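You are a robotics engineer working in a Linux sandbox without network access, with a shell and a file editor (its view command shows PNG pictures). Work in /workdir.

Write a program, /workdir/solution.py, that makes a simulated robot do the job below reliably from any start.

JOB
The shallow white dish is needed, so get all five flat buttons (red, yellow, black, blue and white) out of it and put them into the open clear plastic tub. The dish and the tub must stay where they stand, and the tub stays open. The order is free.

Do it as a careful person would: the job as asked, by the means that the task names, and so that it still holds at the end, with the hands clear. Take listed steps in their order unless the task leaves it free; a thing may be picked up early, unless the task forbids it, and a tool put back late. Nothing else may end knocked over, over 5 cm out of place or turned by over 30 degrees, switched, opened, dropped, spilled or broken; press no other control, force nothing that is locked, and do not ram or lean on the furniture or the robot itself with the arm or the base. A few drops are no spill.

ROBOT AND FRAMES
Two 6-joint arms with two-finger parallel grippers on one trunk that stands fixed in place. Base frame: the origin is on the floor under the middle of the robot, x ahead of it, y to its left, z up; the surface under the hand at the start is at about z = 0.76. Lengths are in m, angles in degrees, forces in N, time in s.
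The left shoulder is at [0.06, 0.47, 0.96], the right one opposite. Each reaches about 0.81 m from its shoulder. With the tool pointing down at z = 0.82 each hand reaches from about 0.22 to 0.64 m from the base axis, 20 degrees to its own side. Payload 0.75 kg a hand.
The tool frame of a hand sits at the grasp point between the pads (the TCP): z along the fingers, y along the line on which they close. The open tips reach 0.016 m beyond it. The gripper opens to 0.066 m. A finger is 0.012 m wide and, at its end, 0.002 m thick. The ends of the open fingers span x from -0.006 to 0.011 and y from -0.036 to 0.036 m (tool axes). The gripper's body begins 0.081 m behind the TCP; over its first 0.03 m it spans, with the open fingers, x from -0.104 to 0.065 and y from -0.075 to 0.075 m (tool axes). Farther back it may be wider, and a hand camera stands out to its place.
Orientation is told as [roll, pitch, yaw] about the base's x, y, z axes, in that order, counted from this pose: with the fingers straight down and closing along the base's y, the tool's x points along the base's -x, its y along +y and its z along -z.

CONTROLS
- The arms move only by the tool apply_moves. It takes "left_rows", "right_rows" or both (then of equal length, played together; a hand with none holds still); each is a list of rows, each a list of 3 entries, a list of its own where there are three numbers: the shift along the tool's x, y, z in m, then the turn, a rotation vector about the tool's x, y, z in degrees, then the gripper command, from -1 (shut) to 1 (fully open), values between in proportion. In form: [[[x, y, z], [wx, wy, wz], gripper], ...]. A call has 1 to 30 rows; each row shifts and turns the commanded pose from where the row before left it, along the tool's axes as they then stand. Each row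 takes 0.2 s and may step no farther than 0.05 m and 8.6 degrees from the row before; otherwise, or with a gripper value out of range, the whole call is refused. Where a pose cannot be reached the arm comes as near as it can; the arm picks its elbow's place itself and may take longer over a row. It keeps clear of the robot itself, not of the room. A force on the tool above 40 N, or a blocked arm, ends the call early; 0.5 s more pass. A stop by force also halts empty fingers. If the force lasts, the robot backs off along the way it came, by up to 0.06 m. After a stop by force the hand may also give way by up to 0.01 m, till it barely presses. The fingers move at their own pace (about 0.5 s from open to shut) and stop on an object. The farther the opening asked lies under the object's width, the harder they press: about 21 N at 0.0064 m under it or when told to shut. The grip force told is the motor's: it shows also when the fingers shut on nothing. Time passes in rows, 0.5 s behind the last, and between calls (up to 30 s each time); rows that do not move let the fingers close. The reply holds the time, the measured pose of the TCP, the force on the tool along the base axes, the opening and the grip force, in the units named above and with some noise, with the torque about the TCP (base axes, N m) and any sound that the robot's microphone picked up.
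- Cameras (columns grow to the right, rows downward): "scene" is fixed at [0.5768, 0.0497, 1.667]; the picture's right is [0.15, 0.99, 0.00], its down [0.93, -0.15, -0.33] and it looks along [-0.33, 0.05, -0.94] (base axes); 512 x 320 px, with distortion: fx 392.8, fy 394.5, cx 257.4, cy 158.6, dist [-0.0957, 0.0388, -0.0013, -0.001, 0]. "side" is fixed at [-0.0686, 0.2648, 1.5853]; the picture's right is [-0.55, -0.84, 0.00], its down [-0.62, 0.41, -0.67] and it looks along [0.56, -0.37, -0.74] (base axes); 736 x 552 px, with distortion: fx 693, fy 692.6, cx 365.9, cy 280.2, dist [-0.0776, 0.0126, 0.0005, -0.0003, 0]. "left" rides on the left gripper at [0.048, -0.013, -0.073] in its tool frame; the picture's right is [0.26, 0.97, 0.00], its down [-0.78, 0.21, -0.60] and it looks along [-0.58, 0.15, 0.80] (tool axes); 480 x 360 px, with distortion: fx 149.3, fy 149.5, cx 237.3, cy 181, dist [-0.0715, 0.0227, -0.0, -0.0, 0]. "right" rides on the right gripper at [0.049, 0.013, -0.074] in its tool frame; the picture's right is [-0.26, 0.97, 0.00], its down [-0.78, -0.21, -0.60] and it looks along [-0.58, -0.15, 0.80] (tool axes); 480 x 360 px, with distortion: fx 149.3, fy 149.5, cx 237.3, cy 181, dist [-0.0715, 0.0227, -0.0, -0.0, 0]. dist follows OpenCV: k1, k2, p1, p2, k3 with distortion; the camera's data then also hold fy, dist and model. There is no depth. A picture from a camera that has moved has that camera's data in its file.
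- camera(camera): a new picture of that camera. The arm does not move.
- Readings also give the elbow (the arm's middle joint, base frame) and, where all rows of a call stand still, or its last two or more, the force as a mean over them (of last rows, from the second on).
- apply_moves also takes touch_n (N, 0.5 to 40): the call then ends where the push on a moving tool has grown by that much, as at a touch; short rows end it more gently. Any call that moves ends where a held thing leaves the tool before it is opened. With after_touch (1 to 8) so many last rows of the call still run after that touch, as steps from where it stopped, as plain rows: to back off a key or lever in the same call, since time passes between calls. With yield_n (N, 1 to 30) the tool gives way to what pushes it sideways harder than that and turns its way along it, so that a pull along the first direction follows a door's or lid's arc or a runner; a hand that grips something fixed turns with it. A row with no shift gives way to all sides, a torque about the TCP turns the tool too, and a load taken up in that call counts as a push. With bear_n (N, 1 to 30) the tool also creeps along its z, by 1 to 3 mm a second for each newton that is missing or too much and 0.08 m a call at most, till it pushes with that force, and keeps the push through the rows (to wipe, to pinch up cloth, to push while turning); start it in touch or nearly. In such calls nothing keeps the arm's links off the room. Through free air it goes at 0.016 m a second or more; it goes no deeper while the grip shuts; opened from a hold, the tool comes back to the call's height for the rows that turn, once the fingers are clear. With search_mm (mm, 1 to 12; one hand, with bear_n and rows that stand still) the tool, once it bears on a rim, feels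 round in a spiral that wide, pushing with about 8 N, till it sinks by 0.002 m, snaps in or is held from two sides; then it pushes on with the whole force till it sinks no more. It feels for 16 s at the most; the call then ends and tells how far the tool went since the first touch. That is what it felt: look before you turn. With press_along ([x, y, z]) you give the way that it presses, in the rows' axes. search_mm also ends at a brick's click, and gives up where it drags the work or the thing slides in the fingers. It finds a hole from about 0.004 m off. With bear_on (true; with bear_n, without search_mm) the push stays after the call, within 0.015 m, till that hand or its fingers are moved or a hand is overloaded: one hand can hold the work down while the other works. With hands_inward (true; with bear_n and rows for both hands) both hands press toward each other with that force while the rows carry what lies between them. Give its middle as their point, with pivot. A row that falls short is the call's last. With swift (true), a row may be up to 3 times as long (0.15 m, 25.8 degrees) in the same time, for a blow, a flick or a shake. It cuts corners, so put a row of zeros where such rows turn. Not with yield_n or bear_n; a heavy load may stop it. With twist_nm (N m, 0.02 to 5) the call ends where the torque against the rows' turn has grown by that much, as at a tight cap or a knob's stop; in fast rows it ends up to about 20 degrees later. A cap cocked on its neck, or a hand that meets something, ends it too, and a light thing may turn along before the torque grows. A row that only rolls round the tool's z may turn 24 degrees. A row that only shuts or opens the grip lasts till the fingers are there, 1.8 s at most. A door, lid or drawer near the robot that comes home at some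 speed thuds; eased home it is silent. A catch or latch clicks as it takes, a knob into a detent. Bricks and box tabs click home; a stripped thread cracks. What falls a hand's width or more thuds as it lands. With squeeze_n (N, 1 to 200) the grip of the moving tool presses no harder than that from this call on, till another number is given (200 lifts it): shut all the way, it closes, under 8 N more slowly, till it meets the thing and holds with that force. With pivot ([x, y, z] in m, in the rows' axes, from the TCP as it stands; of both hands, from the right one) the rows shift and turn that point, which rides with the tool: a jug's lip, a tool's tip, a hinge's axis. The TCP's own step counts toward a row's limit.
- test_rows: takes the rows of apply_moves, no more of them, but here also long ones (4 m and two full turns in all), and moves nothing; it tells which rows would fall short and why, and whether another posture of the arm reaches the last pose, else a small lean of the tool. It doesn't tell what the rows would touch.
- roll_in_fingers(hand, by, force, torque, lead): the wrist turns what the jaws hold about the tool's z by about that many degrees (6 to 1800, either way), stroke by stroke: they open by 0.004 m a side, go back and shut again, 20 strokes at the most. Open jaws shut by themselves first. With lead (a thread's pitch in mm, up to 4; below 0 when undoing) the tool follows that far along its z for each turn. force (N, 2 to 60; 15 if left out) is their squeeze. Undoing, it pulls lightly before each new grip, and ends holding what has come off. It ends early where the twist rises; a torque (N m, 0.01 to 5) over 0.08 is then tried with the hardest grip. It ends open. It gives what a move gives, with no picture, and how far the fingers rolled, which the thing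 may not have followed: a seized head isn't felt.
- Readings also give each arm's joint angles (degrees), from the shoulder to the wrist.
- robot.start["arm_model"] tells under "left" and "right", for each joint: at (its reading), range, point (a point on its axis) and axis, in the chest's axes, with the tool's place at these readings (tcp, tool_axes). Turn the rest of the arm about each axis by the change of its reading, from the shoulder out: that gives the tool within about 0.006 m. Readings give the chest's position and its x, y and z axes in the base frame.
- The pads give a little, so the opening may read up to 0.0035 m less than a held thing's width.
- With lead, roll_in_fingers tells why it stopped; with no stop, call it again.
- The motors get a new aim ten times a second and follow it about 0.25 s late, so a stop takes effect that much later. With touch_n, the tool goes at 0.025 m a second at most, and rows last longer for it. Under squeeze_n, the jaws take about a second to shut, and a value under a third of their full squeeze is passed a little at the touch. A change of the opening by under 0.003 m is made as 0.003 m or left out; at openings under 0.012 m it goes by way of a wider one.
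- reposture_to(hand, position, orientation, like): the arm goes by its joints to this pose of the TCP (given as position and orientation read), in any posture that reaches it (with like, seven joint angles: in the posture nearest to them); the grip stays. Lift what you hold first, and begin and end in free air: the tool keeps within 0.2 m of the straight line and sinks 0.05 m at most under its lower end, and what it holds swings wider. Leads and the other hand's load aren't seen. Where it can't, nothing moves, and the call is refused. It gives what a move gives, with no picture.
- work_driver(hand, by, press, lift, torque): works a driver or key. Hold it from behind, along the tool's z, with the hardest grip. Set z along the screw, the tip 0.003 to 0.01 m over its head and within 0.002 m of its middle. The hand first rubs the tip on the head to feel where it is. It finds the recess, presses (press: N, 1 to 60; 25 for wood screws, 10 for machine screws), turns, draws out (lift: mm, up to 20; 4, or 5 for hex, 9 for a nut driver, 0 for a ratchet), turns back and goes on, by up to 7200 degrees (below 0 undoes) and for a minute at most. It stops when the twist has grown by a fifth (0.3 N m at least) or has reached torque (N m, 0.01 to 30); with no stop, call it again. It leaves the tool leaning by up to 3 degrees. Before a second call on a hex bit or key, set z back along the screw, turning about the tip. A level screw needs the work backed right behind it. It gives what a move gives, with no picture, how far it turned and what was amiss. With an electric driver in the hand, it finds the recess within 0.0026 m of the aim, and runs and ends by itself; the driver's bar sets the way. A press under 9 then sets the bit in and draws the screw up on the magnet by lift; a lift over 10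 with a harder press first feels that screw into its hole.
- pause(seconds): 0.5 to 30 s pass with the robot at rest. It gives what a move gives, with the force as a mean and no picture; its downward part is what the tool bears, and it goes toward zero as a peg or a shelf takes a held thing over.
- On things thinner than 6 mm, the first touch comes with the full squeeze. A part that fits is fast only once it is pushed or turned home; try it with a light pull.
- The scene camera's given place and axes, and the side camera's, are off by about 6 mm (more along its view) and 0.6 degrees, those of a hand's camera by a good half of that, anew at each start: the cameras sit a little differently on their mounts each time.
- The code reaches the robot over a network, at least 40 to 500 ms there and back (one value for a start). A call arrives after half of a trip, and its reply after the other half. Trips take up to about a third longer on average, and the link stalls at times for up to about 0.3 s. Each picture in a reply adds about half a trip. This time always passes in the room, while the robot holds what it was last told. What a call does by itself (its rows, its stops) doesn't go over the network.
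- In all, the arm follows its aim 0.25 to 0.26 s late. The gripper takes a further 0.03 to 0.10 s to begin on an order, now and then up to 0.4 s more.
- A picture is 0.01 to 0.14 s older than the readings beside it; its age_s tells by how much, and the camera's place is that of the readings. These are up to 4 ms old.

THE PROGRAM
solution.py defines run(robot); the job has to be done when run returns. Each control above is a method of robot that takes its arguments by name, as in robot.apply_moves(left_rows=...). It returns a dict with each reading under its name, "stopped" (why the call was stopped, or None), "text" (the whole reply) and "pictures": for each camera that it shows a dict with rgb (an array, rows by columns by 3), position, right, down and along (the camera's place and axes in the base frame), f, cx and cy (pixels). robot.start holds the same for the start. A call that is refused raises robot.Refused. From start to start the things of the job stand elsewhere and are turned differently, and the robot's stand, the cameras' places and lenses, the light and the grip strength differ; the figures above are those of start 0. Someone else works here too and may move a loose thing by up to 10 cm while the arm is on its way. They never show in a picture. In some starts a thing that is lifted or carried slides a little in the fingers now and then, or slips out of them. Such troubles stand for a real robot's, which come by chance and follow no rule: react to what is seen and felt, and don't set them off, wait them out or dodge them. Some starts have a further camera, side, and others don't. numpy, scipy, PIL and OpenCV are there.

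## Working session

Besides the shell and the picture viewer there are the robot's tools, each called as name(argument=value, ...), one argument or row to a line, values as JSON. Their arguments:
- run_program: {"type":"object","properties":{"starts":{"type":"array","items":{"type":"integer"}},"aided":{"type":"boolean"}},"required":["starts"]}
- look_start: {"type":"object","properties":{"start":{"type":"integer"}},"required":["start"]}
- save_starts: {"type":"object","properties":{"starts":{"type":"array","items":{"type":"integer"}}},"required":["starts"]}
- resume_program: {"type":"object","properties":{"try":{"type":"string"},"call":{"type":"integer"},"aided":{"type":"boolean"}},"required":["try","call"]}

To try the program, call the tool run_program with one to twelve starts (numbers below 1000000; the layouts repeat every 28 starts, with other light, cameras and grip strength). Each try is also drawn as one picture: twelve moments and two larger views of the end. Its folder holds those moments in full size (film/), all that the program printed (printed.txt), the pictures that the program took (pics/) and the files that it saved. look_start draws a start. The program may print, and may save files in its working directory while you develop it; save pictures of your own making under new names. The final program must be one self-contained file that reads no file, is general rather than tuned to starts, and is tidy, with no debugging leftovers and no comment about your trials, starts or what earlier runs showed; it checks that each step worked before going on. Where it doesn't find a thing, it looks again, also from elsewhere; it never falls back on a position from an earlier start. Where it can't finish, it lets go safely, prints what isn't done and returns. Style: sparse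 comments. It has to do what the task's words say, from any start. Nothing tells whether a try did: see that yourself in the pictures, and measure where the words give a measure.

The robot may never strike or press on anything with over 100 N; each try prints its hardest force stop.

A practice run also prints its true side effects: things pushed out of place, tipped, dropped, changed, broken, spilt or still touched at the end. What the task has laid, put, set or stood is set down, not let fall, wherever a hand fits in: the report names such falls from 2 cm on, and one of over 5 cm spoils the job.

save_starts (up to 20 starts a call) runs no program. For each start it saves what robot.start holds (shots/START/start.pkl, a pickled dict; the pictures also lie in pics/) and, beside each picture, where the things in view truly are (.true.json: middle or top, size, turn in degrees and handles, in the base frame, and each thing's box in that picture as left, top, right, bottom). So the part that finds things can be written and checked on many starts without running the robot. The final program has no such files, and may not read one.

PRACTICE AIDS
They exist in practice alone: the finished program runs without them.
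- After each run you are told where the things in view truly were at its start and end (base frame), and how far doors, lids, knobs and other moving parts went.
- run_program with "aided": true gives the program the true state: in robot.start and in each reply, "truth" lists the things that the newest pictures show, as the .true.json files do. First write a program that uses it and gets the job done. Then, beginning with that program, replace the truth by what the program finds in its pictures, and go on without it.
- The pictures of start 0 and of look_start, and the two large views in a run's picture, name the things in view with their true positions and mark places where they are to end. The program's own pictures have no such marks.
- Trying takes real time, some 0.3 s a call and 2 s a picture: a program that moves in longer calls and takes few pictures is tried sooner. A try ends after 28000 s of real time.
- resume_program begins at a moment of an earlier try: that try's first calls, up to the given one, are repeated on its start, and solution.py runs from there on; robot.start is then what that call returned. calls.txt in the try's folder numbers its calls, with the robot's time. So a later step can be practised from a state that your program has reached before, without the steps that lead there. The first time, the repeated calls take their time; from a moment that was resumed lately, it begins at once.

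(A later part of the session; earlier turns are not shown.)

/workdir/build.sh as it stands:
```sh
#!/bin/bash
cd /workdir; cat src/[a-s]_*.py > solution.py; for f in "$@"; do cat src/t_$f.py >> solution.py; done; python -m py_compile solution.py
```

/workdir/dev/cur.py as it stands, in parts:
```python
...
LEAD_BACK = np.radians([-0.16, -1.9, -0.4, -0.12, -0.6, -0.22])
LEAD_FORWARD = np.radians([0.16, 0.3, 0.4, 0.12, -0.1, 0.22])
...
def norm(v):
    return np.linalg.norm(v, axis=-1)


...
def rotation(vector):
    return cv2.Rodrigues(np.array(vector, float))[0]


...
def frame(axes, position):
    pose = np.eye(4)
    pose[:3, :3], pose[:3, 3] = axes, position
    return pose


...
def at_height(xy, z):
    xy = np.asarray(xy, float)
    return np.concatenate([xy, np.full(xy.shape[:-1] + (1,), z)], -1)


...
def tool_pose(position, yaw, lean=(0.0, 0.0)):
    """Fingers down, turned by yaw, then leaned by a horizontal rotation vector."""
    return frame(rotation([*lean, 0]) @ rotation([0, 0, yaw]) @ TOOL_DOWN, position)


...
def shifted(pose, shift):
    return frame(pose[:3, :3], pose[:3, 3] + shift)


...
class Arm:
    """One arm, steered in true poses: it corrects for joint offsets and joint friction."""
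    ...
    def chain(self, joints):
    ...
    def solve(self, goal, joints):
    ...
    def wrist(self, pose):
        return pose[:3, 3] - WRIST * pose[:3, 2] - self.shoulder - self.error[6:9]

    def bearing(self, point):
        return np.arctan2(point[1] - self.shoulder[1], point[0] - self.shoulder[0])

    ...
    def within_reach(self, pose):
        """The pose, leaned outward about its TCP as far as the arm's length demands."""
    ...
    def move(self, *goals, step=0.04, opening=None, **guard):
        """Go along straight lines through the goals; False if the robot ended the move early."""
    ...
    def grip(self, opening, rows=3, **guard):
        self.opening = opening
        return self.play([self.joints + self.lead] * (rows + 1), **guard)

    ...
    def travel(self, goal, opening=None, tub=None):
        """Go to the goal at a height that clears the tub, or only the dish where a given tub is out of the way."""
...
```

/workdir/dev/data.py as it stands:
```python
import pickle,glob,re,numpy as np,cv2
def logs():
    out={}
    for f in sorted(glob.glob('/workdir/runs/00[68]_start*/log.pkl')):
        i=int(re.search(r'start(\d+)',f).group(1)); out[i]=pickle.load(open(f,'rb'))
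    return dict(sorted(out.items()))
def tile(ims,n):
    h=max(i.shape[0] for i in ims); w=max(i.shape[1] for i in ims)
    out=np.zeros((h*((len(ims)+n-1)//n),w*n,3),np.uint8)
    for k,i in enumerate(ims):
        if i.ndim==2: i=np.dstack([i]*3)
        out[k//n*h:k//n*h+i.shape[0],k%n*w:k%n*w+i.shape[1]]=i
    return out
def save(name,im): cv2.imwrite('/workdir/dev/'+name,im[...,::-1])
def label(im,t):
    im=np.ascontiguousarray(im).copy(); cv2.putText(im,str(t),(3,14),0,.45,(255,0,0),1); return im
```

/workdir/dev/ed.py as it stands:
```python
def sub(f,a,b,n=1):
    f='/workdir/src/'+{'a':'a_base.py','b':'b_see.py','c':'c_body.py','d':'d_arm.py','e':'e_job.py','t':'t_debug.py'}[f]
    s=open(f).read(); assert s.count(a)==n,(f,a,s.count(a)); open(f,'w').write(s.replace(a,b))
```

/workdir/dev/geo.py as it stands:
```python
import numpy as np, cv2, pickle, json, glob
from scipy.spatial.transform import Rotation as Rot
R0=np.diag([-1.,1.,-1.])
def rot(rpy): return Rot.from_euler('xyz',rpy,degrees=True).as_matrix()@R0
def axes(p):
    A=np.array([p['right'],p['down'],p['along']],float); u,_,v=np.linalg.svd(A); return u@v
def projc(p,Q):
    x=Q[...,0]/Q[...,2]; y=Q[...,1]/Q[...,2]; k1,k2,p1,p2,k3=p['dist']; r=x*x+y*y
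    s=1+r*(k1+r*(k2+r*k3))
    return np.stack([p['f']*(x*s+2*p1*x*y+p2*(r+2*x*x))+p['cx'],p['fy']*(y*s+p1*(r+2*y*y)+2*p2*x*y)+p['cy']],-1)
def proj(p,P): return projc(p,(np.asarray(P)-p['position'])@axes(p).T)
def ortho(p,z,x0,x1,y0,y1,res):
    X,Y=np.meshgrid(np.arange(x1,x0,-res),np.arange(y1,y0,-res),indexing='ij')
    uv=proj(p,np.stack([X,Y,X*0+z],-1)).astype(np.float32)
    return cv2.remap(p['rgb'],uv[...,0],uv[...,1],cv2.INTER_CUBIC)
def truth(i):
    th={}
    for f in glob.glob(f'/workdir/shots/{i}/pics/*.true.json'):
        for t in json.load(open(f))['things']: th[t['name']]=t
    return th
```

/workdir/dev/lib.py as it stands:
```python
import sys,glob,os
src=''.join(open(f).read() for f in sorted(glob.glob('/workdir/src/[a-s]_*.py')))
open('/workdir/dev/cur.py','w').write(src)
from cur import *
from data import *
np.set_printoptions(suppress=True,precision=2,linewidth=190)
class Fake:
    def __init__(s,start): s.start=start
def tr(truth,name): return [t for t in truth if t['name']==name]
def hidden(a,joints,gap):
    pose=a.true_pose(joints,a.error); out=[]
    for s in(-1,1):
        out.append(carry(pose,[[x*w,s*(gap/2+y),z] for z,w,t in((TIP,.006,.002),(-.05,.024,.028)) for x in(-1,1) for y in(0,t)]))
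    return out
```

```bash
cd /workdir && for s in 0 12; do echo "=== $s"; grep -E "====|left the|touch_down" runs/011_start$s/log.txt | sed -E 's/ tub \[.*done/ done/' | cut -c1-130 | grep -v -E "set_down|touch_down True at \[-?[01]\.., -?[01]\.., -?[01]\..\]" | tail -32; done
```

```text
=== 0
[378 c212] pick ==== right ('white',) -> True done ['blue'] lying ['black', 'red', 'yellow'] holds True
[388 c218] deliver ==== right () -> None done ['blue', 'white'] lying ['black', 'red', 'yellow'] holds False
[407 c229] touch_down True at [-3.2, 3.4, 0.7] F [9.4, -8.2, -3.7]
[410 c231] pick ==== left ('yellow',) -> True done ['blue', 'white'] lying ['black', 'red'] holds True
[413 c233] deliver ==== left () -> None done ['blue', 'white'] lying ['black', 'red'] holds True
[452 c254] touch_down True at [-0.8, -4.1, 2.9] F [2.2, 6.7, -2.4]
[455 c256] pick ==== right ('yellow',) -> False done ['blue', 'white'] lying ['black', 'red', 'yellow'] holds False
[480 c269] pick ==== right ('yellow',) -> True done ['blue', 'white'] lying ['black', 'red'] holds True
[491 c275] deliver ==== right () -> None done ['blue', 'white'] lying ['black', 'red'] holds False
[505 c284] search ==== lying [('black', [466.1, 153.0]), ('red', [314.3, 79.2])] done ['blue', 'white', 'yellow']
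[526 c296] pick ==== left ('black',) -> True done ['blue', 'white', 'yellow'] lying ['red'] holds True
[536 c301] touch_down True at [-1.1, 3.3, 0.8] F [5.3, -6.9, -5.4]
[559 c315] touch_down True at [-0.7, -2.3, 1.7] F [2.8, 9.7, -2.6]
[562 c317] pick ==== right ('black',) -> False done ['blue', 'white', 'yellow'] lying ['black', 'red'] holds False
[584 c328] touch_down True at [-2.1, -5.9, 2.4] F [5.2, 19.2, -3.6]
[587 c330] pick ==== right ('black',) -> False done ['blue', 'white', 'yellow'] lying ['black', 'red'] holds False
[609 c341] touch_down True at [2.6, -4.5, 0.7] F [1.7, 6.5, -4.0]
[612 c343] pick ==== right ('black',) -> False done ['blue', 'white', 'yellow'] lying ['black', 'red'] holds False
[638 c355] touch_down True at [-1.6, 2.7, 0.3] F [-5.7, -18.8, 1.3]
[640 c357] move r to [314.5, 50.8, 825.0] yaw -37 lean 20 err [0.5, 1.0, -36.8] rot [0.4, -0.2, 0.0] gap 0.0 F [-2.5, -7.3, 4.0]  
[642 c358] pick ==== right ('black',) -> False done ['blue', 'white', 'yellow'] lying ['black', 'red'] holds False
[663 c369] touch_down True at [-2.9, 0.7, 1.0] F [3.3, -3.7, -4.4]
[666 c371] pick ==== left ('red',) -> True done ['blue', 'white', 'yellow'] lying ['black'] holds True
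[678 c376] touch_down True at [0.4, -0.5, 4.0] F [7.7, -14.4, -2.7]
[710 c393] pick ==== right ('red',) -> True done ['blue', 'white', 'yellow'] lying ['black'] holds True
[722 c399] deliver ==== right () -> None done ['blue', 'white', 'yellow'] lying ['black'] holds False
[735 c408] search ==== lying [('black', [325.3, 40.1])] done ['blue', 'red', 'white', 'yellow']
[754 c418] touch_down True at [-2.6, 2.0, 1.8] F [3.4, -9.3, -6.3]
[757 c420] pick ==== left ('black',) -> False done ['blue', 'red', 'white', 'yellow'] lying ['black'] holds False
[780 c433] move r to [325.9, 33.6, 825.0] yaw -8 lean 30 err [-0.3, -0.0, -9.0] rot [0.3, 0.0, -0.1] gap 0.0 F [-0.3, -4.1, -0.1] 
[782 c434] pick ==== right ('black',) -> False done ['blue', 'red', 'white', 'yellow'] lying ['black'] holds False
[791 c438] pick ==== left ('black',) -> False done ['blue', 'red', 'white', 'yellow'] lying ['black'] holds False
=== 12
[5 c4] search ==== lying [('white', [392.7, 116.8]), ('red', [359.3, 91.2]), ('yellow', [382.4, 75.3]), ('blue', [367.6, 117.4]), 
[28 c14] calibrate ==== left ('red', np.float64(0.0)) -> True done [] lying ['black', 'blue', 'red', 'white', 'yellow'] holds Fals
[45 c23] touch_down True at [2.5, -0.8, 1.0] F [-8.2, 9.3, 1.0]
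[48 c25] pick ==== left ('red',) -> True done [] lying ['black', 'blue', 'white', 'yellow'] holds True
[92 c47] calibrate ==== right ('red', np.float64(0.0)) -> True done [] lying ['black', 'blue', 'red', 'white', 'yellow'] holds Fal
[108 c56] touch_down True at [2.9, 3.3, 5.9] F [-9.6, -22.7, -0.1]
[112 c58] pick ==== right ('red',) -> True done [] lying ['black', 'blue', 'white', 'yellow'] holds True
[122 c64] deliver ==== right () -> None done ['red'] lying ['black', 'blue', 'white', 'yellow'] holds False
[146 c77] pick ==== left ('blue',) -> True done ['red'] lying ['black', 'white', 'yellow'] holds True
[187 c100] touch_down True at [2.0, 2.0, -0.4] F [-5.5, -14.3, -1.7]
[190 c102] pick ==== right ('blue',) -> True done ['red'] lying ['black', 'white', 'yellow'] holds True
[200 c108] deliver ==== right () -> None done ['blue', 'red'] lying ['black', 'white', 'yellow'] holds False
[228 c123] touch_down True at [5.9, -3.6, 2.3] F [-9.7, 9.3, -2.6]
[232 c125] pick ==== left ('white',) -> False done ['blue', 'red'] lying ['black', 'white', 'yellow'] holds False
[256 c136] touch_down True at [-3.4, -1.7, -0.6] F [8.5, -7.6, 2.1]
[259 c138] pick ==== left ('yellow',) -> True done ['blue', 'red'] lying ['black', 'white'] holds True
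[304 c159] pick ==== right ('yellow',) -> True done ['blue', 'red'] lying ['black', 'white'] holds True
[315 c165] deliver ==== right () -> None done ['blue', 'red', 'yellow'] lying ['black', 'white'] holds False
[335 c176] touch_down True at [2.2, -1.3, 0.7] F [-10.5, 11.3, 5.3]
[338 c178] pick ==== left ('black',) -> True done ['blue', 'red', 'yellow'] lying ['white'] holds True
[378 c199] pick ==== right ('black',) -> True done ['blue', 'red', 'yellow'] lying ['white'] holds True
[389 c205] deliver ==== right () -> None done ['black', 'blue', 'red', 'yellow'] lying ['white'] holds False
[409 c216] touch_down True at [-1.2, -2.9, 1.2] F [12.6, 25.2, -2.4]
[412 c218] pick ==== right ('white',) -> False done ['black', 'blue', 'red', 'yellow'] lying ['white'] holds False
[439 c231] pick ==== left ('white',) -> False done ['black', 'blue', 'red', 'yellow'] lying ['white'] holds False
[448 c235] dismiss ==== white
[448 c235] pick ==== right ('white',) -> False done ['black', 'blue', 'red', 'yellow'] lying [] holds False
[547 c291] search ==== lying [] done ['black', 'blue', 'red', 'yellow']
```

```bash
cd /workdir && cat src/t_fric.py; ls runs/009_start1; cat dev/lag.py | head -40
```

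```text
import pickle
def run(robot):
    s=robot.start; LOG=[]; rng=np.random.default_rng(1)
    for name,P in(('left',[0.42,0.18,0.95]),('right',[0.30,-0.2,0.95])):
        a=Arm(robot,name)
        a.move(tool_pose(P,0),opening=0.03)
        C=a.chain(a.joints+a.lead)[0]; c=a.joints+a.lead
        def step(dq,still,tag):
            nonlocal c
            a.play([c,c+np.radians(dq)]+[c+np.radians(dq)]*still); c=c+np.radians(dq)
            LOG.append((name,tag,c.copy(),a.joints.copy(),last['time']))
        last={}
        orig=a.read
        def rd(r): last.update(r); orig(r)
        a.read=rd
        amp=np.array([.15,.5,.3,.2,.25,.25])
        for sgn in(1,-1,1,-1):
            for k in range(9): step(amp*sgn,0,'stair')
            for k in range(3): step(amp*0,0,'still')
        for sgn in(1,-1,1,-1):
            step(amp*sgn*7,0,'big')
            for k in range(3): step(amp*0,0,'still')
            a.read(robot.pause(seconds=10)); LOG.append((name,'pause',c.copy(),a.joints.copy(),last['time']))
        a.move(tool_pose([0.28,0.4*a.side,1.0],0))
    pickle.dump(LOG,open('log.pkl','wb'))
calls.txt
film
film.png
log.txt
pics
printed.txt
shots.pkl
solution.py
from geo import *
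J6=[0,1,3,4,5,6]
def fk(m,q):
    R=np.eye(3);t=np.zeros(3);A=[];P=[]
    for j,v in zip(J6,q):
        a=np.array(m['axis'][j]);a=a/np.linalg.norm(a);p=np.array(m['point'][j])+[0,0,.96]
        A.append(R@a);P.append(R@p+t); Rj=Rot.from_rotvec(a*(v-np.radians(m['at'][j]))).as_matrix()
        t=t+R@(p-Rj@p); R=R@Rj
    tcp=R@(np.array(m['tcp'])+[0,0,.96])+t; A=np.array(A);P=np.array(P)
    return tcp,R@np.array(m['tool_axes']).T,np.vstack([np.cross(A,tcp-P).T,A.T])
def ik(m,q,p,R):
    for _ in range(20):
        a,B,J=fk(m,q); q=q+np.linalg.solve(J.T@J+1e-6*np.eye(6),J.T@np.r_[p-a,Rot.from_matrix(R@B.T).as_rotvec()])
    return q
if __name__=='__main__':
  np.set_printoptions(suppress=True,precision=2,linewidth=190,sign=' ',floatmode='fixed')
  for i in(1,19):
    d=pickle.load(open(f'/workdir/runs/004_start{i}/log.pkl','rb')); m=d['start']['arm_model']['left']
    prev=None
    for e in d['log'][1:22]:
        r=e['r']; q=np.radians(np.array(r['left_joint angles'])[J6]); qc=ik(m,q,e['p'],e['R'])
        a,B,J=fk(m,q)
        tau=J.T@np.r_[r['left_force'],r['left_ft_torque']]
        if prev is not None: print('move',np.degrees(qc-prev),'lag',np.degrees(qc-q),'tau',tau)
        prev=qc
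    print()
```

```bash
cd /workdir && python - <<'E'
import sys; sys.path.insert(0,'dev')
from ed import sub
sub('d','''        self.lead = np.zeros(6)
''','')
sub('d','''        self.mount =''','''        self.aim = self.joints
        self.mount =''')
sub('d','''        joints, lead, begin = self.joints, self.lead, self.pose
        aims = [joints + lead]
''','''        joints, lead, begin, aims = self.joints, self.aim - self.joints, self.pose, []
''')
sub('d','''        path = [aims[0]]
        for a, b in zip(aims, aims[1:]):''','''        path = [self.aim]
        for a, b in zip(path + aims, aims):''')
sub('d','''        self.lead = np.clip(0 if self.stopped else path[-1] - self.joints, LEAD_BACK, LEAD_FORWARD)
''','''        self.aim = self.joints if self.stopped else path[-1]
''')
sub('d','[self.joints + self.lead] * (rows + 1)','[self.aim] * rows')
E
cat > src/t_fric.py <<'E'
import pickle
def run(robot):
    LOG=[]; rng=np.random.default_rng(int(robot.start['left_position'][0]*1e4))
    arms=[Arm(robot,'right'),Arm(robot,'left')]; last={}
    def hook(a):
        orig,play=a.read,a.play
        def rd(r): last.clear(); last.update(r); orig(r)
        def pl(aims,**k):
            q0,c0=a.joints,a.aim; ok=play(aims,**k); n=a.name
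            LOG.append(dict(hand=n,tag=tag,q0=q0,c0=c0,aims=aims,c=a.aim,q=a.joints,F=np.r_[last[n+'_force'],last[n+'_ft_torque']],t=last['time'],stop=a.stopped,k=k,text=last['text']))
            return ok
        a.read,a.play=rd,pl
    tag='park'
    for a in arms: hook(a)
    for a in arms: a.move(tool_pose([.28,.4*a.side,1.0],0),opening=.03)
    for a in arms:
        for k in range(3):
            xy=np.array([rng.uniform(.28,.44),a.side*rng.uniform(0.0,.15)])
            P=a.within_reach(tool_pose(at_height(xy,.98),a.bearing(xy)+rng.uniform(-1.6,1.6)))
            tag='far'; a.move(P)
            tag='down'; P=shifted(P,[0,0,-.035]); a.move(P,step=.02)
            tag='down'; P=shifted(P,[*rng.uniform(-.003,.003,2),-.009]); a.move(P,step=.004)
            tag='side'; P=shifted(P,[*rng.uniform(-.003,.003,2),0]); a.move(P,step=.004)
            tag='down'; P=shifted(P,[0,0,-.004]); a.move(P,step=.004)
            tag='still'; a.grip(.03,rows=2)
            tag='up'; a.move(shifted(P,[0,0,.04]),step=.02)
        xy=np.array([.42,.38*a.side]); P=tool_pose(at_height(xy,.95),a.bearing(xy)+rng.uniform(-1,1))
        tag='far'; a.move(P); tag='down'; a.move(shifted(P,[0,0,-.158]),step=.02)
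        tag='stair'; lead=a.aim-a.joints; G=a.pose; q=a.joints
        for k in range(1,14):
            q=a.solve(shifted(G,[0,0,-.002*k]),q); a.play([q+lead])
        tag='lift'; a.move(shifted(a.pose,[0,0,.04]),step=.02)
        tag='down'; a.move(shifted(a.pose,[0,0,-.032]),step=.02)
        tag='bear'; a.grip(.03,rows=6,bear_n=2)
        tag='after'; a.move(shifted(a.pose,[0,0,.04]),step=.02)
        tag='after'; a.move(shifted(a.pose,[0,0,-.02]),step=.02)
        tag='after'; a.travel(tool_pose([.28,.4*a.side,1.0],0))
    pickle.dump(dict(start={k:v for k,v in robot.start.items()},log=LOG),open('log.pkl','wb'))
E
./build.sh fric
```

```text
(no output)
```

run_program(
  starts=[9,12,0,7,11,2,37,45],
)

```text
start 9: the program ran to its end; ended at 134 s after 86 calls; force stops 0; side effects: none; picture: runs/012_start9/film.png
truly, at the start (base frame, m): button middle [0.43, 0.027, 0.766], turned -90.0 degrees; plastic tub middle [0.442, -0.102, 0.818], turned -52.0 degrees; button middle [0.408, 0.043, 0.766], turned -90.0 degrees; button middle [0.452, 0.043, 0.766], turned -90.0 degrees; button middle [0.416, 0.069, 0.766], turned -90.0 degrees; button middle [0.444, 0.069, 0.766], turned -90.0 degrees; button dish middle [0.43, 0.05, 0.772], turned -90.0 degrees
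truly, at the end (base frame, m): button middle [0.43, 0.027, 0.766], turned -90.0 degrees; plastic tub middle [0.442, -0.102, 0.818], turned -52.0 degrees; button middle [0.408, 0.043, 0.766], turned -90.0 degrees; button middle [0.452, 0.043, 0.766], turned -90.0 degrees; button middle [0.416, 0.069, 0.766], turned -90.0 degrees; button middle [0.444, 0.069, 0.766], turned -90.0 degrees; wrist strap middle [0.576, -0.43, 0.762]; sewing thread middle [0.585, -0.268, 0.76]; charging cable plug middle [0.625, -0.448, 0.763], turned -54.0 degrees; button dish middle [0.43, 0.05, 0.772], turned -90.0 degrees

start 12: the program ran to its end; ended at 136 s after 86 calls; force stops 0; side effects: none; picture: runs/012_start12/film.png
truly, at the start (base frame, m): button middle [0.38, 0.077, 0.766], turned -90.0 degrees; plastic tub middle [0.325, -0.09, 0.818], turned 141.0 degrees; button middle [0.358, 0.093, 0.766], turned -90.0 degrees; button middle [0.402, 0.093, 0.766], turned -90.0 degrees; button middle [0.366, 0.119, 0.766], turned -90.0 degrees; button middle [0.394, 0.119, 0.766], turned -90.0 degrees; button dish middle [0.38, 0.1, 0.772], turned -90.0 degrees; sewing thread middle [0.535, -0.218, 0.76]
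truly, at the end (base frame, m): button middle [0.38, 0.077, 0.766], turned -90.0 degrees; plastic tub middle [0.325, -0.09, 0.818], turned 141.0 degrees; button middle [0.358, 0.093, 0.766], turned -90.0 degrees; button middle [0.402, 0.093, 0.766], turned -90.0 degrees; button middle [0.366, 0.119, 0.766], turned -90.0 degrees; button middle [0.394, 0.119, 0.766], turned -90.0 degrees; wrist strap middle [0.526, -0.38, 0.762]; charging cable plug middle [0.575, -0.398, 0.763], turned -54.0 degrees; button dish middle [0.38, 0.1, 0.772], turned -90.0 degrees; sewing thread middle [0.535, -0.218, 0.76]; power bank middle [0.611, -0.465, 0.772], turned -101.0 degrees

start 0: the program ran to its end; ended at 117 s after 86 calls; force stops 0; side effects: none; picture: runs/012_start0/film.png
truly, at the start (base frame, m): button middle [0.43, 0.127, 0.766], turned -90.0 degrees; plastic tub middle [0.383, -0.044, 0.818], turned 152.0 degrees; button middle [0.408, 0.143, 0.766], turned -90.0 degrees; button middle [0.452, 0.143, 0.766], turned -90.0 degrees; button middle [0.416, 0.169, 0.766], turned -90.0 degrees; button middle [0.444, 0.169, 0.766], turned -90.0 degrees; button dish middle [0.43, 0.15, 0.772], turned -90.0 degrees; sewing thread middle [0.585, -0.168, 0.76]
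truly, at the end (base frame, m): button middle [0.43, 0.127, 0.766], turned -90.0 degrees; plastic tub middle [0.383, -0.044, 0.818], turned 152.0 degrees; button middle [0.408, 0.143, 0.766], turned -90.0 degrees; button middle [0.452, 0.143, 0.766], turned -90.0 degrees; button middle [0.416, 0.169, 0.766], turned -90.0 degrees; button middle [0.444, 0.169, 0.766], turned -90.0 degrees; button dish middle [0.43, 0.15, 0.772], turned -90.0 degrees; wrist strap middle [0.576, -0.33, 0.762]; power bank middle [0.661, -0.415, 0.772], turned -101.0 degrees

start 7: the program ran to its end; ended at 122 s after 86 calls; force stops 0; side effects: none; picture: runs/012_start7/film.png
truly, at the start (base frame, m): button middle [0.43, 0.127, 0.766], turned -90.0 degrees; plastic tub middle [0.305, -0.032, 0.818], turned 55.0 degrees; button middle [0.408, 0.143, 0.766], turned -90.0 degrees; button middle [0.452, 0.143, 0.766], turned -90.0 degrees; button middle [0.416, 0.169, 0.766], turned -90.0 degrees; button middle [0.444, 0.169, 0.766], turned -90.0 degrees; button dish middle [0.43, 0.15, 0.772], turned -90.0 degrees; threaded needle middle [0.541, -0.003, 0.76], turned -9.0 degrees; sewing thread middle [0.585, -0.168, 0.76]
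truly, at the end (base frame, m): button middle [0.43, 0.127, 0.766], turned -90.0 degrees; plastic tub middle [0.305, -0.032, 0.818], turned 55.0 degrees; button middle [0.408, 0.143, 0.766], turned -90.0 degrees; button middle [0.452, 0.143, 0.766], turned -90.0 degrees; button middle [0.416, 0.169, 0.766], turned -90.0 degrees; button middle [0.444, 0.169, 0.766], turned -90.0 degrees; button dish middle [0.43, 0.15, 0.772], turned -90.0 degrees; wrist strap middle [0.576, -0.33, 0.762]; charging cable plug middle [0.625, -0.348, 0.763], turned -54.0 degrees; power bank middle [0.661, -0.415, 0.772], turned -101.0 degrees

start 11: the program ran to its end; ended at 117 s after 86 calls; force stops 0; side effects: none; picture: runs/012_start11/film.png
truly, at the start (base frame, m): button middle [0.38, 0.077, 0.766], turned -90.0 degrees; plastic tub middle [0.397, -0.061, 0.818], turned -178.0 degrees; button middle [0.358, 0.093, 0.766], turned -90.0 degrees; button middle [0.402, 0.093, 0.766], turned -90.0 degrees; button middle [0.366, 0.119, 0.766], turned -90.0 degrees; button middle [0.394, 0.119, 0.766], turned -90.0 degrees; button dish middle [0.38, 0.1, 0.772], turned -90.0 degrees; sewing thread middle [0.535, -0.218, 0.76]; pair of shorts middle [0.617, 0.004, 0.766], its own corners [[0.539, 0.137, 0.761], [0.525, 0.141, 0.761], [0.555, -0.221, 0.762], [0.505, -0.098, 0.762]], 56% lying open
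truly, at the end (base frame, m): button middle [0.38, 0.077, 0.766], turned -90.0 degrees; plastic tub middle [0.397, -0.061, 0.818], turned -178.0 degrees; button middle [0.358, 0.093, 0.766], turned -90.0 degrees; button middle [0.402, 0.093, 0.766], turned -90.0 degrees; button middle [0.366, 0.119, 0.766], turned -90.0 degrees; button middle [0.394, 0.119, 0.766], turned -90.0 degrees; wrist strap middle [0.526, -0.38, 0.762]; charging cable plug middle [0.575, -0.398, 0.763], turned -54.0 degrees; button dish middle [0.38, 0.1, 0.772], turned -90.0 degrees; sewing thread middle [0.535, -0.218, 0.76]; power bank middle [0.611, -0.465, 0.772], turned -101.0 degrees; handwritten list middle [0.644, 0.527, 0.76], its own corners [[0.517, 0.541, 0.76], [0.588, 0.412, 0.76], [0.772, 0.512, 0.76], [0.701, 0.642, 0.76]], 100% lying open
truly, parts that move: blue door tag turns from -35 (shut) to 35 (open) degrees: -0 at the start, -0 to -0 on the way, -0 at the end; door key turns from -35 (shut) to 35 (open) degrees: 0 at the start, 0 to 0 on the way, 0 at the end

start 2: the program ran to its end; ended at 129 s after 86 calls; force stops 0; side effects: none; picture: runs/012_start2/film.png
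truly, at the start (base frame, m): button middle [0.38, 0.077, 0.766], turned -90.0 degrees; plastic tub middle [0.368, -0.209, 0.818], turned 32.0 degrees; button middle [0.358, 0.093, 0.766], turned -90.0 degrees; button middle [0.402, 0.093, 0.766], turned -90.0 degrees; button middle [0.366, 0.119, 0.766], turned -90.0 degrees; button middle [0.394, 0.119, 0.766], turned -90.0 degrees; button dish middle [0.38, 0.1, 0.772], turned -90.0 degrees; sewing thread middle [0.535, -0.218, 0.76]
truly, at the end (base frame, m): button middle [0.38, 0.077, 0.766], turned -90.0 degrees; plastic tub middle [0.368, -0.209, 0.818], turned 32.0 degrees; button middle [0.358, 0.093, 0.766], turned -90.0 degrees; button middle [0.402, 0.093, 0.766], turned -90.0 degrees; button middle [0.366, 0.119, 0.766], turned -90.0 degrees; button middle [0.394, 0.119, 0.766], turned -90.0 degrees; wrist strap middle [0.526, -0.38, 0.762]; charging cable plug middle [0.575, -0.398, 0.763], turned -54.0 degrees; button dish middle [0.38, 0.1, 0.772], turned -90.0 degrees; sewing thread middle [0.535, -0.218, 0.76]; power bank middle [0.611, -0.465, 0.772], turned -101.0 degrees

start 37: the program ran to its end; ended at 124 s after 86 calls; force stops 0; side effects: none; picture: runs/012_start37/film.png
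truly, at the start (base frame, m): button middle [0.43, 0.027, 0.766], turned -90.0 degrees; plastic tub middle [0.442, -0.102, 0.818], turned -52.0 degrees; button middle [0.408, 0.043, 0.766], turned -90.0 degrees; button middle [0.452, 0.043, 0.766], turned -90.0 degrees; button middle [0.416, 0.069, 0.766], turned -90.0 degrees; button middle [0.444, 0.069, 0.766], turned -90.0 degrees; button dish middle [0.43, 0.05, 0.772], turned -90.0 degrees; threaded needle middle [0.541, -0.103, 0.76], turned -9.0 degrees; sewing thread middle [0.585, -0.268, 0.76]
truly, at the end (base frame, m): button middle [0.43, 0.027, 0.766], turned -90.0 degrees; plastic tub middle [0.442, -0.102, 0.818], turned -52.0 degrees; button middle [0.408, 0.043, 0.766], turned -90.0 degrees; button middle [0.452, 0.043, 0.766], turned -90.0 degrees; button middle [0.416, 0.069, 0.766], turned -90.0 degrees; button middle [0.444, 0.069, 0.766], turned -90.0 degrees; wrist strap middle [0.576, -0.43, 0.762]; sewing thread middle [0.585, -0.268, 0.76]; charging cable plug middle [0.625, -0.448, 0.763], turned -54.0 degrees; button dish middle [0.43, 0.05, 0.772], turned -90.0 degrees

start 45: the program ran to its end; ended at 141 s after 86 calls; force stops 0; side effects: none; picture: runs/012_start45/film.png
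truly, at the start (base frame, m): button middle [0.43, 0.127, 0.766], turned -90.0 degrees; plastic tub middle [0.399, -0.139, 0.818], turned 64.0 degrees; button middle [0.408, 0.143, 0.766], turned -90.0 degrees; button middle [0.452, 0.143, 0.766], turned -90.0 degrees; button middle [0.416, 0.169, 0.766], turned -90.0 degrees; button middle [0.444, 0.169, 0.766], turned -90.0 degrees; button dish middle [0.43, 0.15, 0.772], turned -90.0 degrees; threaded needle middle [0.541, -0.003, 0.76], turned -9.0 degrees; sewing thread middle [0.585, -0.168, 0.76]
truly, at the end (base frame, m): button middle [0.43, 0.127, 0.766], turned -90.0 degrees; plastic tub middle [0.433, -0.208, 0.818], turned 65.0 degrees; button middle [0.408, 0.143, 0.766], turned -90.0 degrees; button middle [0.452, 0.143, 0.766], turned -90.0 degrees; button middle [0.416, 0.169, 0.766], turned -90.0 degrees; button middle [0.444, 0.169, 0.766], turned -90.0 degrees; button dish middle [0.43, 0.15, 0.772], turned -90.0 degrees; wrist strap middle [0.576, -0.33, 0.762]; charging cable plug middle [0.625, -0.348, 0.763], turned -54.0 degrees; power bank middle [0.661, -0.415, 0.772], turned -101.0 degrees
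```

```bash
cd /workdir/dev && cat > t11.py <<'E'
from lib import *
import sys
for i in map(int,sys.argv[1:]):
    D=pickle.load(open(f'../runs/012_start{i}/log.pkl','rb')); A={n:Arm(Fake(D['start']),n) for n in('left','right')}
    print('start',i,D['start']['left_orientation'],D['start']['right_orientation'])
    for e in D['log']:
        if e['hand']!='left': continue
        a=A[e['hand']]; P,J=a.chain(e['q']); C=a.chain(e['c'])[0]
        last=e['aims'][-1]-(e['aims'][-3] if len(e['aims'])>2 else e['c0'])
        print(f"{e['tag']:5s} z{P[2,3]*1000:6.1f} dq",np.degrees(e['q']-e['q0']).round(1),'lead',np.degrees(e['c']-e['q']),'tau',(J.T@e['F']).round(1)[:5],e['stop'] or '')
E
python t11.py 9 | sed 's/  */ /g' | cut -c1-170
```

```text
start 9 [0.6, 0.2, -0.1] [-0.6, 0.2, 0.0]
park z1004.5 dq [-42.6 -34.6 59.1 0.9 -26.6 -42.8] lead [ 0.41 -0.59 0.25 -0.68 -0.16 0.62] tau [ 0.3 -0.3 -4.2 0.4 -2.1] 
far z 980.9 dq [ 33.8 67.7 -86.2 -0.8 19.7 -86.6] lead [ 0.34 0.41 -0.43 -0.14 0.17 -0. ] tau [-0.1 4.4 7.3 -0.2 5.7] 
down z 945.2 dq [ 0.1 -0.9 8.5 -0. -7.6 0.1] lead [ 0.22 -1.83 0.32 -0.21 -0.23 0.32] tau [-0.1 3.5 2. 0. -0.1] 
down z 934.3 dq [ 0.1 0.8 0.6 -0.2 -1.2 0.4] lead [ 0.1 -0.01 0.65 -0.07 -0.35 -0.1 ] tau [-0.4 -0.3 1.3 -0.1 1.5] 
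side z 936.1 dq [-0.2 -1.6 2.5 0.2 -1.3 -0.6] lead [-0.04 -1.85 0.33 -0.05 -0.01 0. ] tau [ 0.5 -1.7 -6.4 0.1 -5.6] 
down z 934.9 dq [-0. -0.1 0.4 0. -0.5 0.3] lead [ 0.18 0.15 0.64 -0.24 -0.19 0.15] tau [-0.4 -1.8 -1.4 -0.1 -0.3] 
still z 934.6 dq [ 0. 0.1 -0.1 -0.1 0.1 0. ] lead [ 0.16 0.05 0.76 -0.18 -0.34 0.13] tau [ 0.2 -1.1 -0.2 0.1 0.4] 
up z 972.7 dq [ 0.1 0.7 -8.5 -0.1 8.2 -0.1] lead [ 0.1 0.03 0.22 -0.13 -0.14 -0.18] tau [-0.4 3.5 7.1 -0. 5.7] 
far z 979.9 dq [ 0.2 1.5 -3.1 -0. -10.9 33.5] lead [ 0.04 0.01 0.05 -0.02 -0.35 0.15] tau [-0.1 -0.4 1. -0.1 1.6] 
down z 943.8 dq [-0.2 -0.9 8.6 0.4 -7.4 -0.2] lead [-0.02 -2.05 0.41 -0.3 -0.29 0.05] tau [ 0.5 -2.5 -7.6 0.1 -6.4] 
down z 935.4 dq [-0.1 -0. 1.7 -0.3 -1.8 -0.1] lead [-0.16 -2.04 0.5 -0.11 -0.28 -0.25] tau [-0.4 -2.3 -7.4 0. -6.1] 
side z 937.6 dq [ 0.3 0. -0.5 -0. 0.3 0.1] lead [ 0.09 0.18 -0.22 -0.11 0.1 0.29] tau [-0. 4.2 7.9 -0.1 5.7] 
down z 933.9 dq [ 0. 0.3 0.1 0. -0.5 0.2] lead [-0.17 0.02 1.14 -0.11 -0.6 0.1 ] tau [ 0.3 -3.7 -3.1 0.1 -1.1] 
still z 933.4 dq [-0. 0.1 -0.1 0. 0.1 -0. ] lead [-0.14 -0.08 1.25 -0.14 -0.75 0.14] tau [-0.4 -2.6 -2.2 -0.1 -0.7] 
up z 971.9 dq [-0.1 0.1 -7.5 0. 7.6 -0.1] lead [-0.07 0.25 -0.36 -0.2 0.13 -0.22] tau [-0.2 3.9 7.5 0. 6.1] 
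far z 985.4 dq [ 3.9 -32.4 49.3 -0.1 -5. -33.6] lead [ 0.31 -1.23 0.51 0.12 -0.03 0.08] tau [-0.3 -0.6 -5.3 -0.3 -3.8] 
down z 947.7 dq [ 0. 2. 4.6 0.1 -6.5 0.4] lead [ 0.27 0.68 0.39 -0.03 -0.17 0.12] tau [-0.6 -2.7 -2.8 -0.3 -0.4] 
down z 938.6 dq [ 0. 0.5 1.2 -0.1 -1.5 -0.4] lead [ 0.23 0.39 0.8 -0.19 -0.42 0.05] tau [-0.2 -2.5 -2.5 0. -0.3] 
side z 937.7 dq [ 0.1 0.7 -0.8 -0.3 0.6 0.1] lead [ 0.13 0.25 0.02 0.05 -0.32 0.44] tau [-0.3 1.4 5.5 -0.1 2.9] 
down z 933.2 dq [-0.1 -0. 0.9 0.2 -1.4 0.1] lead [-0.05 0.52 0.32 0.04 -0.07 0.33] tau [-0.1 -2. -2.5 -0.2 -0.6] 
still z 932.9 dq [-0. 0. 0.1 0. -0.1 -0. ] lead [-0.03 0.52 0.26 0.04 -0.01 0.36] tau [ 0.3 -2. -1.9 -0. -0.1] 
up z 977.7 dq [ 0. -2.8 -4.9 -0.1 7.4 0.2] lead [ 0.1 -1.09 -0.43 0. 0.16 0.18] tau [-0.1 2.9 2.5 0.1 0. ] 
far z 949.8 dq [-41.2 -5.7 13.3 0.8 -7. 107.7] lead [ 0.11 0.45 -0.64 -0.74 -0.01 0.57] tau [0.3 1.2 5.4 0.2 3.1] 
down z 793.2 dq [ 0.2 16.9 10.5 0.7 -27.4 -0.5] lead [ 0.23 0.3 0.73 -1.47 -0.47 1.03] tau [-0.2 -2.2 -2.5 -0.1 -0.5] 
stair z 791.6 dq [ 0. 0.2 0.1 0. -0.3 -0. ] lead [ 0.23 0.38 0.69 -1.47 -0.51 1.03] tau [-0.6 -2.3 -2.1 -0.3 -0.3] 
stair z 788.4 dq [ 0.1 0.4 0.1 0. -0.5 -0. ] lead [ 0.14 0.24 0.61 -1.48 -0.29 1.04] tau [-0.3 -2.3 -2.7 -0.2 -0.7] 
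stair z 786.6 dq [ 0. 0.3 0. -0. -0.2 0. ] lead [ 0.11 0.27 0.62 -1.45 -0.46 0.99] tau [-0.1 -2.1 -2. -0.1 -0.3] 
stair z 784.2 dq [-0. 0.4 -0. 0. -0.4 -0. ] lead [ 0.12 0.19 0.66 -1.45 -0.42 1. ] tau [ 0.2 -1.9 -1.6 -0. -0.1] 
stair z 783.3 dq [ 0. 0.1 0. 0. -0.2 0. ] lead [ 0.08 0.37 0.64 -1.45 -0.58 0.96] tau [-0.2 -1.9 -1.7 -0.2 -0.2] 
stair z 780.9 dq [ 0. 0.4 0. 0. -0.4 -0.1] lead [ 0.07 0.3 0.64 -1.45 -0.52 1.05] tau [ 0.1 -2. -1.8 -0.1 -0.2] 
stair z 778.7 dq [-0. 0.3 0.1 0. -0.4 0. ] lead [ 0.11 0.29 0.6 -1.45 -0.47 0.99] tau [ 0.2 -1.9 -1.4 -0.1 -0. ] 
stair z 776.3 dq [ 0.1 0.4 0. -0.1 -0.5 0.1] lead [ 0.04 0.22 0.61 -1.35 -0.33 0.85] tau [-0.1 -2.6 -2.1 -0.1 -0.2] 
stair z 776.2 dq [-0. 0. 0. 0.1 -0.1 -0.1] lead [ 0.08 0.52 0.6 -1.47 -0.56 0.98] tau [-0.2 -3.5 -1.2 -0.2 0.7] 
stair z 776.1 dq [ 0. 0. 0. 0. -0. -0.] lead [ 0.08 0.8 0.62 -1.46 -0.86 0.97] tau [ 0.1 -4.5 -1.3 -0.2 1. ] 
stair z 776.0 dq [ 0.1 0. 0. -0.1 -0.1 0.1] lead [ 0.03 1.09 0.63 -1.35 -1.08 0.83] tau [-0.2 -7.1 -3.8 -0.2 0.4] 
stair z 775.9 dq [-0. 0. 0. 0.1 -0.1 -0.1] lead [ 0.07 1.39 0.61 -1.47 -1.3 0.96] tau [-0.1 -8.5 -3.6 -0.2 0.9] 
stair z 775.9 dq [ 0. -0. 0. -0.1 -0.1 0.1] lead [ 0.03 1.71 0.59 -1.36 -1.51 0.83] tau [ 0.2 -9. -2.2 -0.2 2. ] 
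lift z 818.1 dq [ 0. -5.7 -1.5 0.4 6.7 -0.2] lead [-0.01 -1.9 0.17 -0.72 -0.22 0.67] tau [-0.3 3.2 2.8 -0.2 0.3] 
down z 787.2 dq [ 0.2 4.4 0.5 1.2 -5.4 -0.5] lead [-0.25 0.29 0.72 -0.92 -0.48 0.02] tau [-0.4 -2.6 -2.9 -0.2 -0.7] 
bear z 781.2 dq [ 0. 0.8 0.2 -0.1 -0.9 -0.2] lead [-0.28 -0.53 0.53 -0.87 0.46 0.18] tau [ 0.1 -1.5 -0.6 -0. 0.3] 
after z 819.3 dq [ 0. -5.2 -1.1 0.6 5.7 0.3] lead [-0.33 -2.27 -0.31 -1.04 0.82 0.44] tau [ 0.4 3.6 2.6 -0. 0.1] 
after z 794.8 dq [-0. 3.5 0.4 1.3 -4.2 -1.1] lead [-0.31 -0.55 0.65 -0.96 0.26 0.52] tau [-0.2 -1.8 -1.9 -0.1 -0.3] 
after z 998.5 dq [ 3. -46.9 11.6 -4.2 36.2 -18.9] lead [ 0.28 -1.05 -0.57 -0.8 1.59 0.16] tau [-0.3 -0.3 -4.1 -0. -2.5] 
```

```bash
cd /workdir/dev && cat > t12.py <<'E'
from lib import *
S=[9,12,0,7,11,2,37,45]
def rows(i,n):
    D=pickle.load(open(f'../runs/012_start{i}/log.pkl','rb')); a=Arm(Fake(D['start']),n); out=[]
    for e in D['log']:
        if e['hand']!=n: continue
        if e['tag']=='bear': break
        if e['tag'] in('still',) : continue
        if e['tag']=='stair' and abs(a.chain(e['q'])[0][2,3]-a.chain(e['q0'])[0][2,3])<.0012: continue
        dq=e['q']-e['q0']; A=[e['c0']]+list(e['aims'])
        end=(A[-1]-A[-3]) if len(A)>3 else dq
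        s=np.sign(dq)*((np.abs(dq)>np.radians(.25))&(np.sign(end)==np.sign(dq))&(np.abs(end)>np.radians(.05)))
        out.append((e,s))
    return D,a,out
if __name__=='__main__':
  for i in S:
    for n in('left','right'):
        D,a,R=rows(i,n); P0=a.chain(a.joints)[0]
        def res(x,full=False):
            T=frame(rotation(x[3:6])@P0[:3,:3],P0[:3,3]+x[:3])@np.linalg.inv(P0); r=[]
            for e,s in R:
                c=a.solve(T@a.chain(e['c'])[0],e['c']); rr=norm(a.wrist(a.chain(e['q'])[0])[:2])-.5
                half=x[12:18].copy(); cen=x[6:12].copy(); half[1]+=x[18]*rr; cen[1]+=x[19]*rr
                r.append(np.degrees(c-e['q']-cen-s*half)*(s!=0))
            if full: return np.array(r)
            return np.r_[np.ravel(r),x[:3]*20,x[3:6]*5,x[6:12]*np.array([100,3,10,100,10,100])]
        x=least_squares(res,np.zeros(20),max_nfev=6).x; r=res(x,True)
        print(i,n[0],'ori',D['start'][n+'_orientation'],'off',(x[:3]*1000).round(1),np.degrees(x[3:6]),'cen',np.degrees(x[[7,8,10]]),'half',np.degrees(x[12:18]),np.degrees(x[18:]).round(1),'rms',np.sqrt((r**2).sum(0)/np.maximum((r!=0).sum(0),1)))
E
python t12.py | sed 's/  */ /g'
```

```text
9 l ori [0.6, 0.2, -0.1] off [0. 0. 0.] [0. 0. 0.] cen [-0.79 0.19 -0.17] half [ 0.01 0.95 0.31 -0.39 0.15 0.05] [ 1.3 -2.4] rms [0.16 0.2 0.21 0.21 0.17 0.21]
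9 r ori [-0.6, 0.2, 0.0] off [0. 0. 0.] [0. 0. 0.] cen [-0.89 0.31 -0.17] half [ 0.07 1.02 0.2 -0.81 0.06 0.09] [ 1.4 -2.6] rms [0.17 0.21 0.43 0.26 0.3 0.33]
12 l ori [0.5, 0.4, -0.1] off [0. 0. 0.] [0. 0. 0.] cen [-0.79 0.01 0.03] half [ 0.02 1.13 0.42 -0.5 0.15 0.12] [ 1. -3.] rms [0.21 0.2 0.26 0.03 0.23 0.25]
12 r ori [-0.5, 0.4, 0.1] off [0. 0. 0.] [0. 0. 0.] cen [-0.52 -0.06 -0.07] half [ 0.03 1.3 0.37 -1.15 0.17 -0.08] [ 2. -1.7] rms [0.16 0.13 0.32 0.11 0.22 0.38]
0 l ori [0.4, 0.4, 0.0] off [0. 0. 0.] [0. 0. 0.] cen [-0.88 0.22 -0.28] half [ 0.14 1.18 0.3 -0.34 0.06 0. ] [ 1.3 -3.7] rms [0.08 0.13 0.31 0.09 0.23 0.3 ]
0 r ori [-0.8, 0.4, -0.1] off [0. 0. 0.] [0. 0. 0.] cen [-0.35 -0.17 0.11] half [ 0.07 1.21 0.42 -0.82 0.16 -0.1 ] [ 3. -0.5] rms [0.38 0.23 0.23 0.45 0.16 0.56]
7 l ori [0.3, 0.5, 0.0] off [0. 0. 0.] [0. 0. 0.] cen [-0.99 0.22 -0.26] half [ 0.17 1.02 0.25 -0.45 0.03 0.21] [ 0.4 -4. ] rms [0.1 0.2 0.43 0. 0.29 0.16]
7 r ori [-0.7, 0.3, 0.0] off [0. 0. 0.] [0. 0. 0.] cen [-0.39 -0.06 0.05] half [ 0.01 1.21 0.37 -0.67 0.14 0.04] [ 2.7 -0.6] rms [0.18 0.16 0.27 0.45 0.22 0.58]
11 l ori [0.4, 0.4, -0.1] off [0. 0. 0.] [0. 0. 0.] cen [-0.85 0.21 -0.03] half [ 0.09 1.3 0.3 -0.32 0.18 0.18] [ 2.6 -2.5] rms [0.14 0.1 0.21 0.07 0.2 0.23]
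11 r ori [-0.6, 0.4, 0.0] off [0. 0. 0.] [0. 0. 0.] cen [-0.46 0. -0.08] half [-0. 1.08 0.32 -0.5 0.17 -0.08] [ 0.6 -1.7] rms [0.25 0.12 0.19 0.48 0.16 0.42]
2 l ori [0.5, 0.4, -0.1] off [0. 0. 0.] [0. 0. 0.] cen [-0.91 0.04 -0.01] half [ 0.04 1.22 0.41 -0.65 0.2 -0.01] [ 1.9 -2.6] rms [0.22 0.19 0.5 0.06 0.35 0.29]
2 r ori [-0.7, 0.3, 0.0] off [0. 0. 0.] [0. 0. 0.] cen [-0.3 -0.04 -0.1 ] half [ 0.09 0.98 0.41 -1.1 0.19 0.2 ] [ 1.7 -0.3] rms [0.15 0.24 0.31 0.25 0.19 0.43]
37 l ori [0.6, 0.4, 0.0] off [0. 0. 0.] [0. 0. 0.] cen [-0.56 -0.1 0.01] half [-0.01 1.05 0.47 -0.48 0.23 0.17] [ 2. -1.2] rms [0.21 0.13 0.23 0.24 0.24 0.46]
37 r ori [-0.5, 0.4, 0.1] off [0. 0. 0.] [0. 0. 0.] cen [-0.75 0.18 -0.22] half [-0.02 1.14 0.38 -0.85 0.14 -0.01] [ 2.1 -2.5] rms [0.21 0.13 0.28 0.18 0.22 0.27]
45 l ori [0.4, 0.4, 0.0] off [0. 0. 0.] [0. 0. 0.] cen [-1.09 0.23 -0.17] half [ 0.08 1.13 0.42 -0.36 0.24 0.15] [ 1.1 -4.3] rms [0.09 0.09 0.16 0.09 0.2 0.25]
45 r ori [-0.6, 0.3, 0.1] off [0. 0. 0.] [0. 0. 0.] cen [-0.58 0. -0.01] half [-0.11 1.22 0.41 -1.29 0.19 0.02] [ 2.2 -2.3] rms [0.22 0.17 0.3 0.15 0.21 0.54]
```

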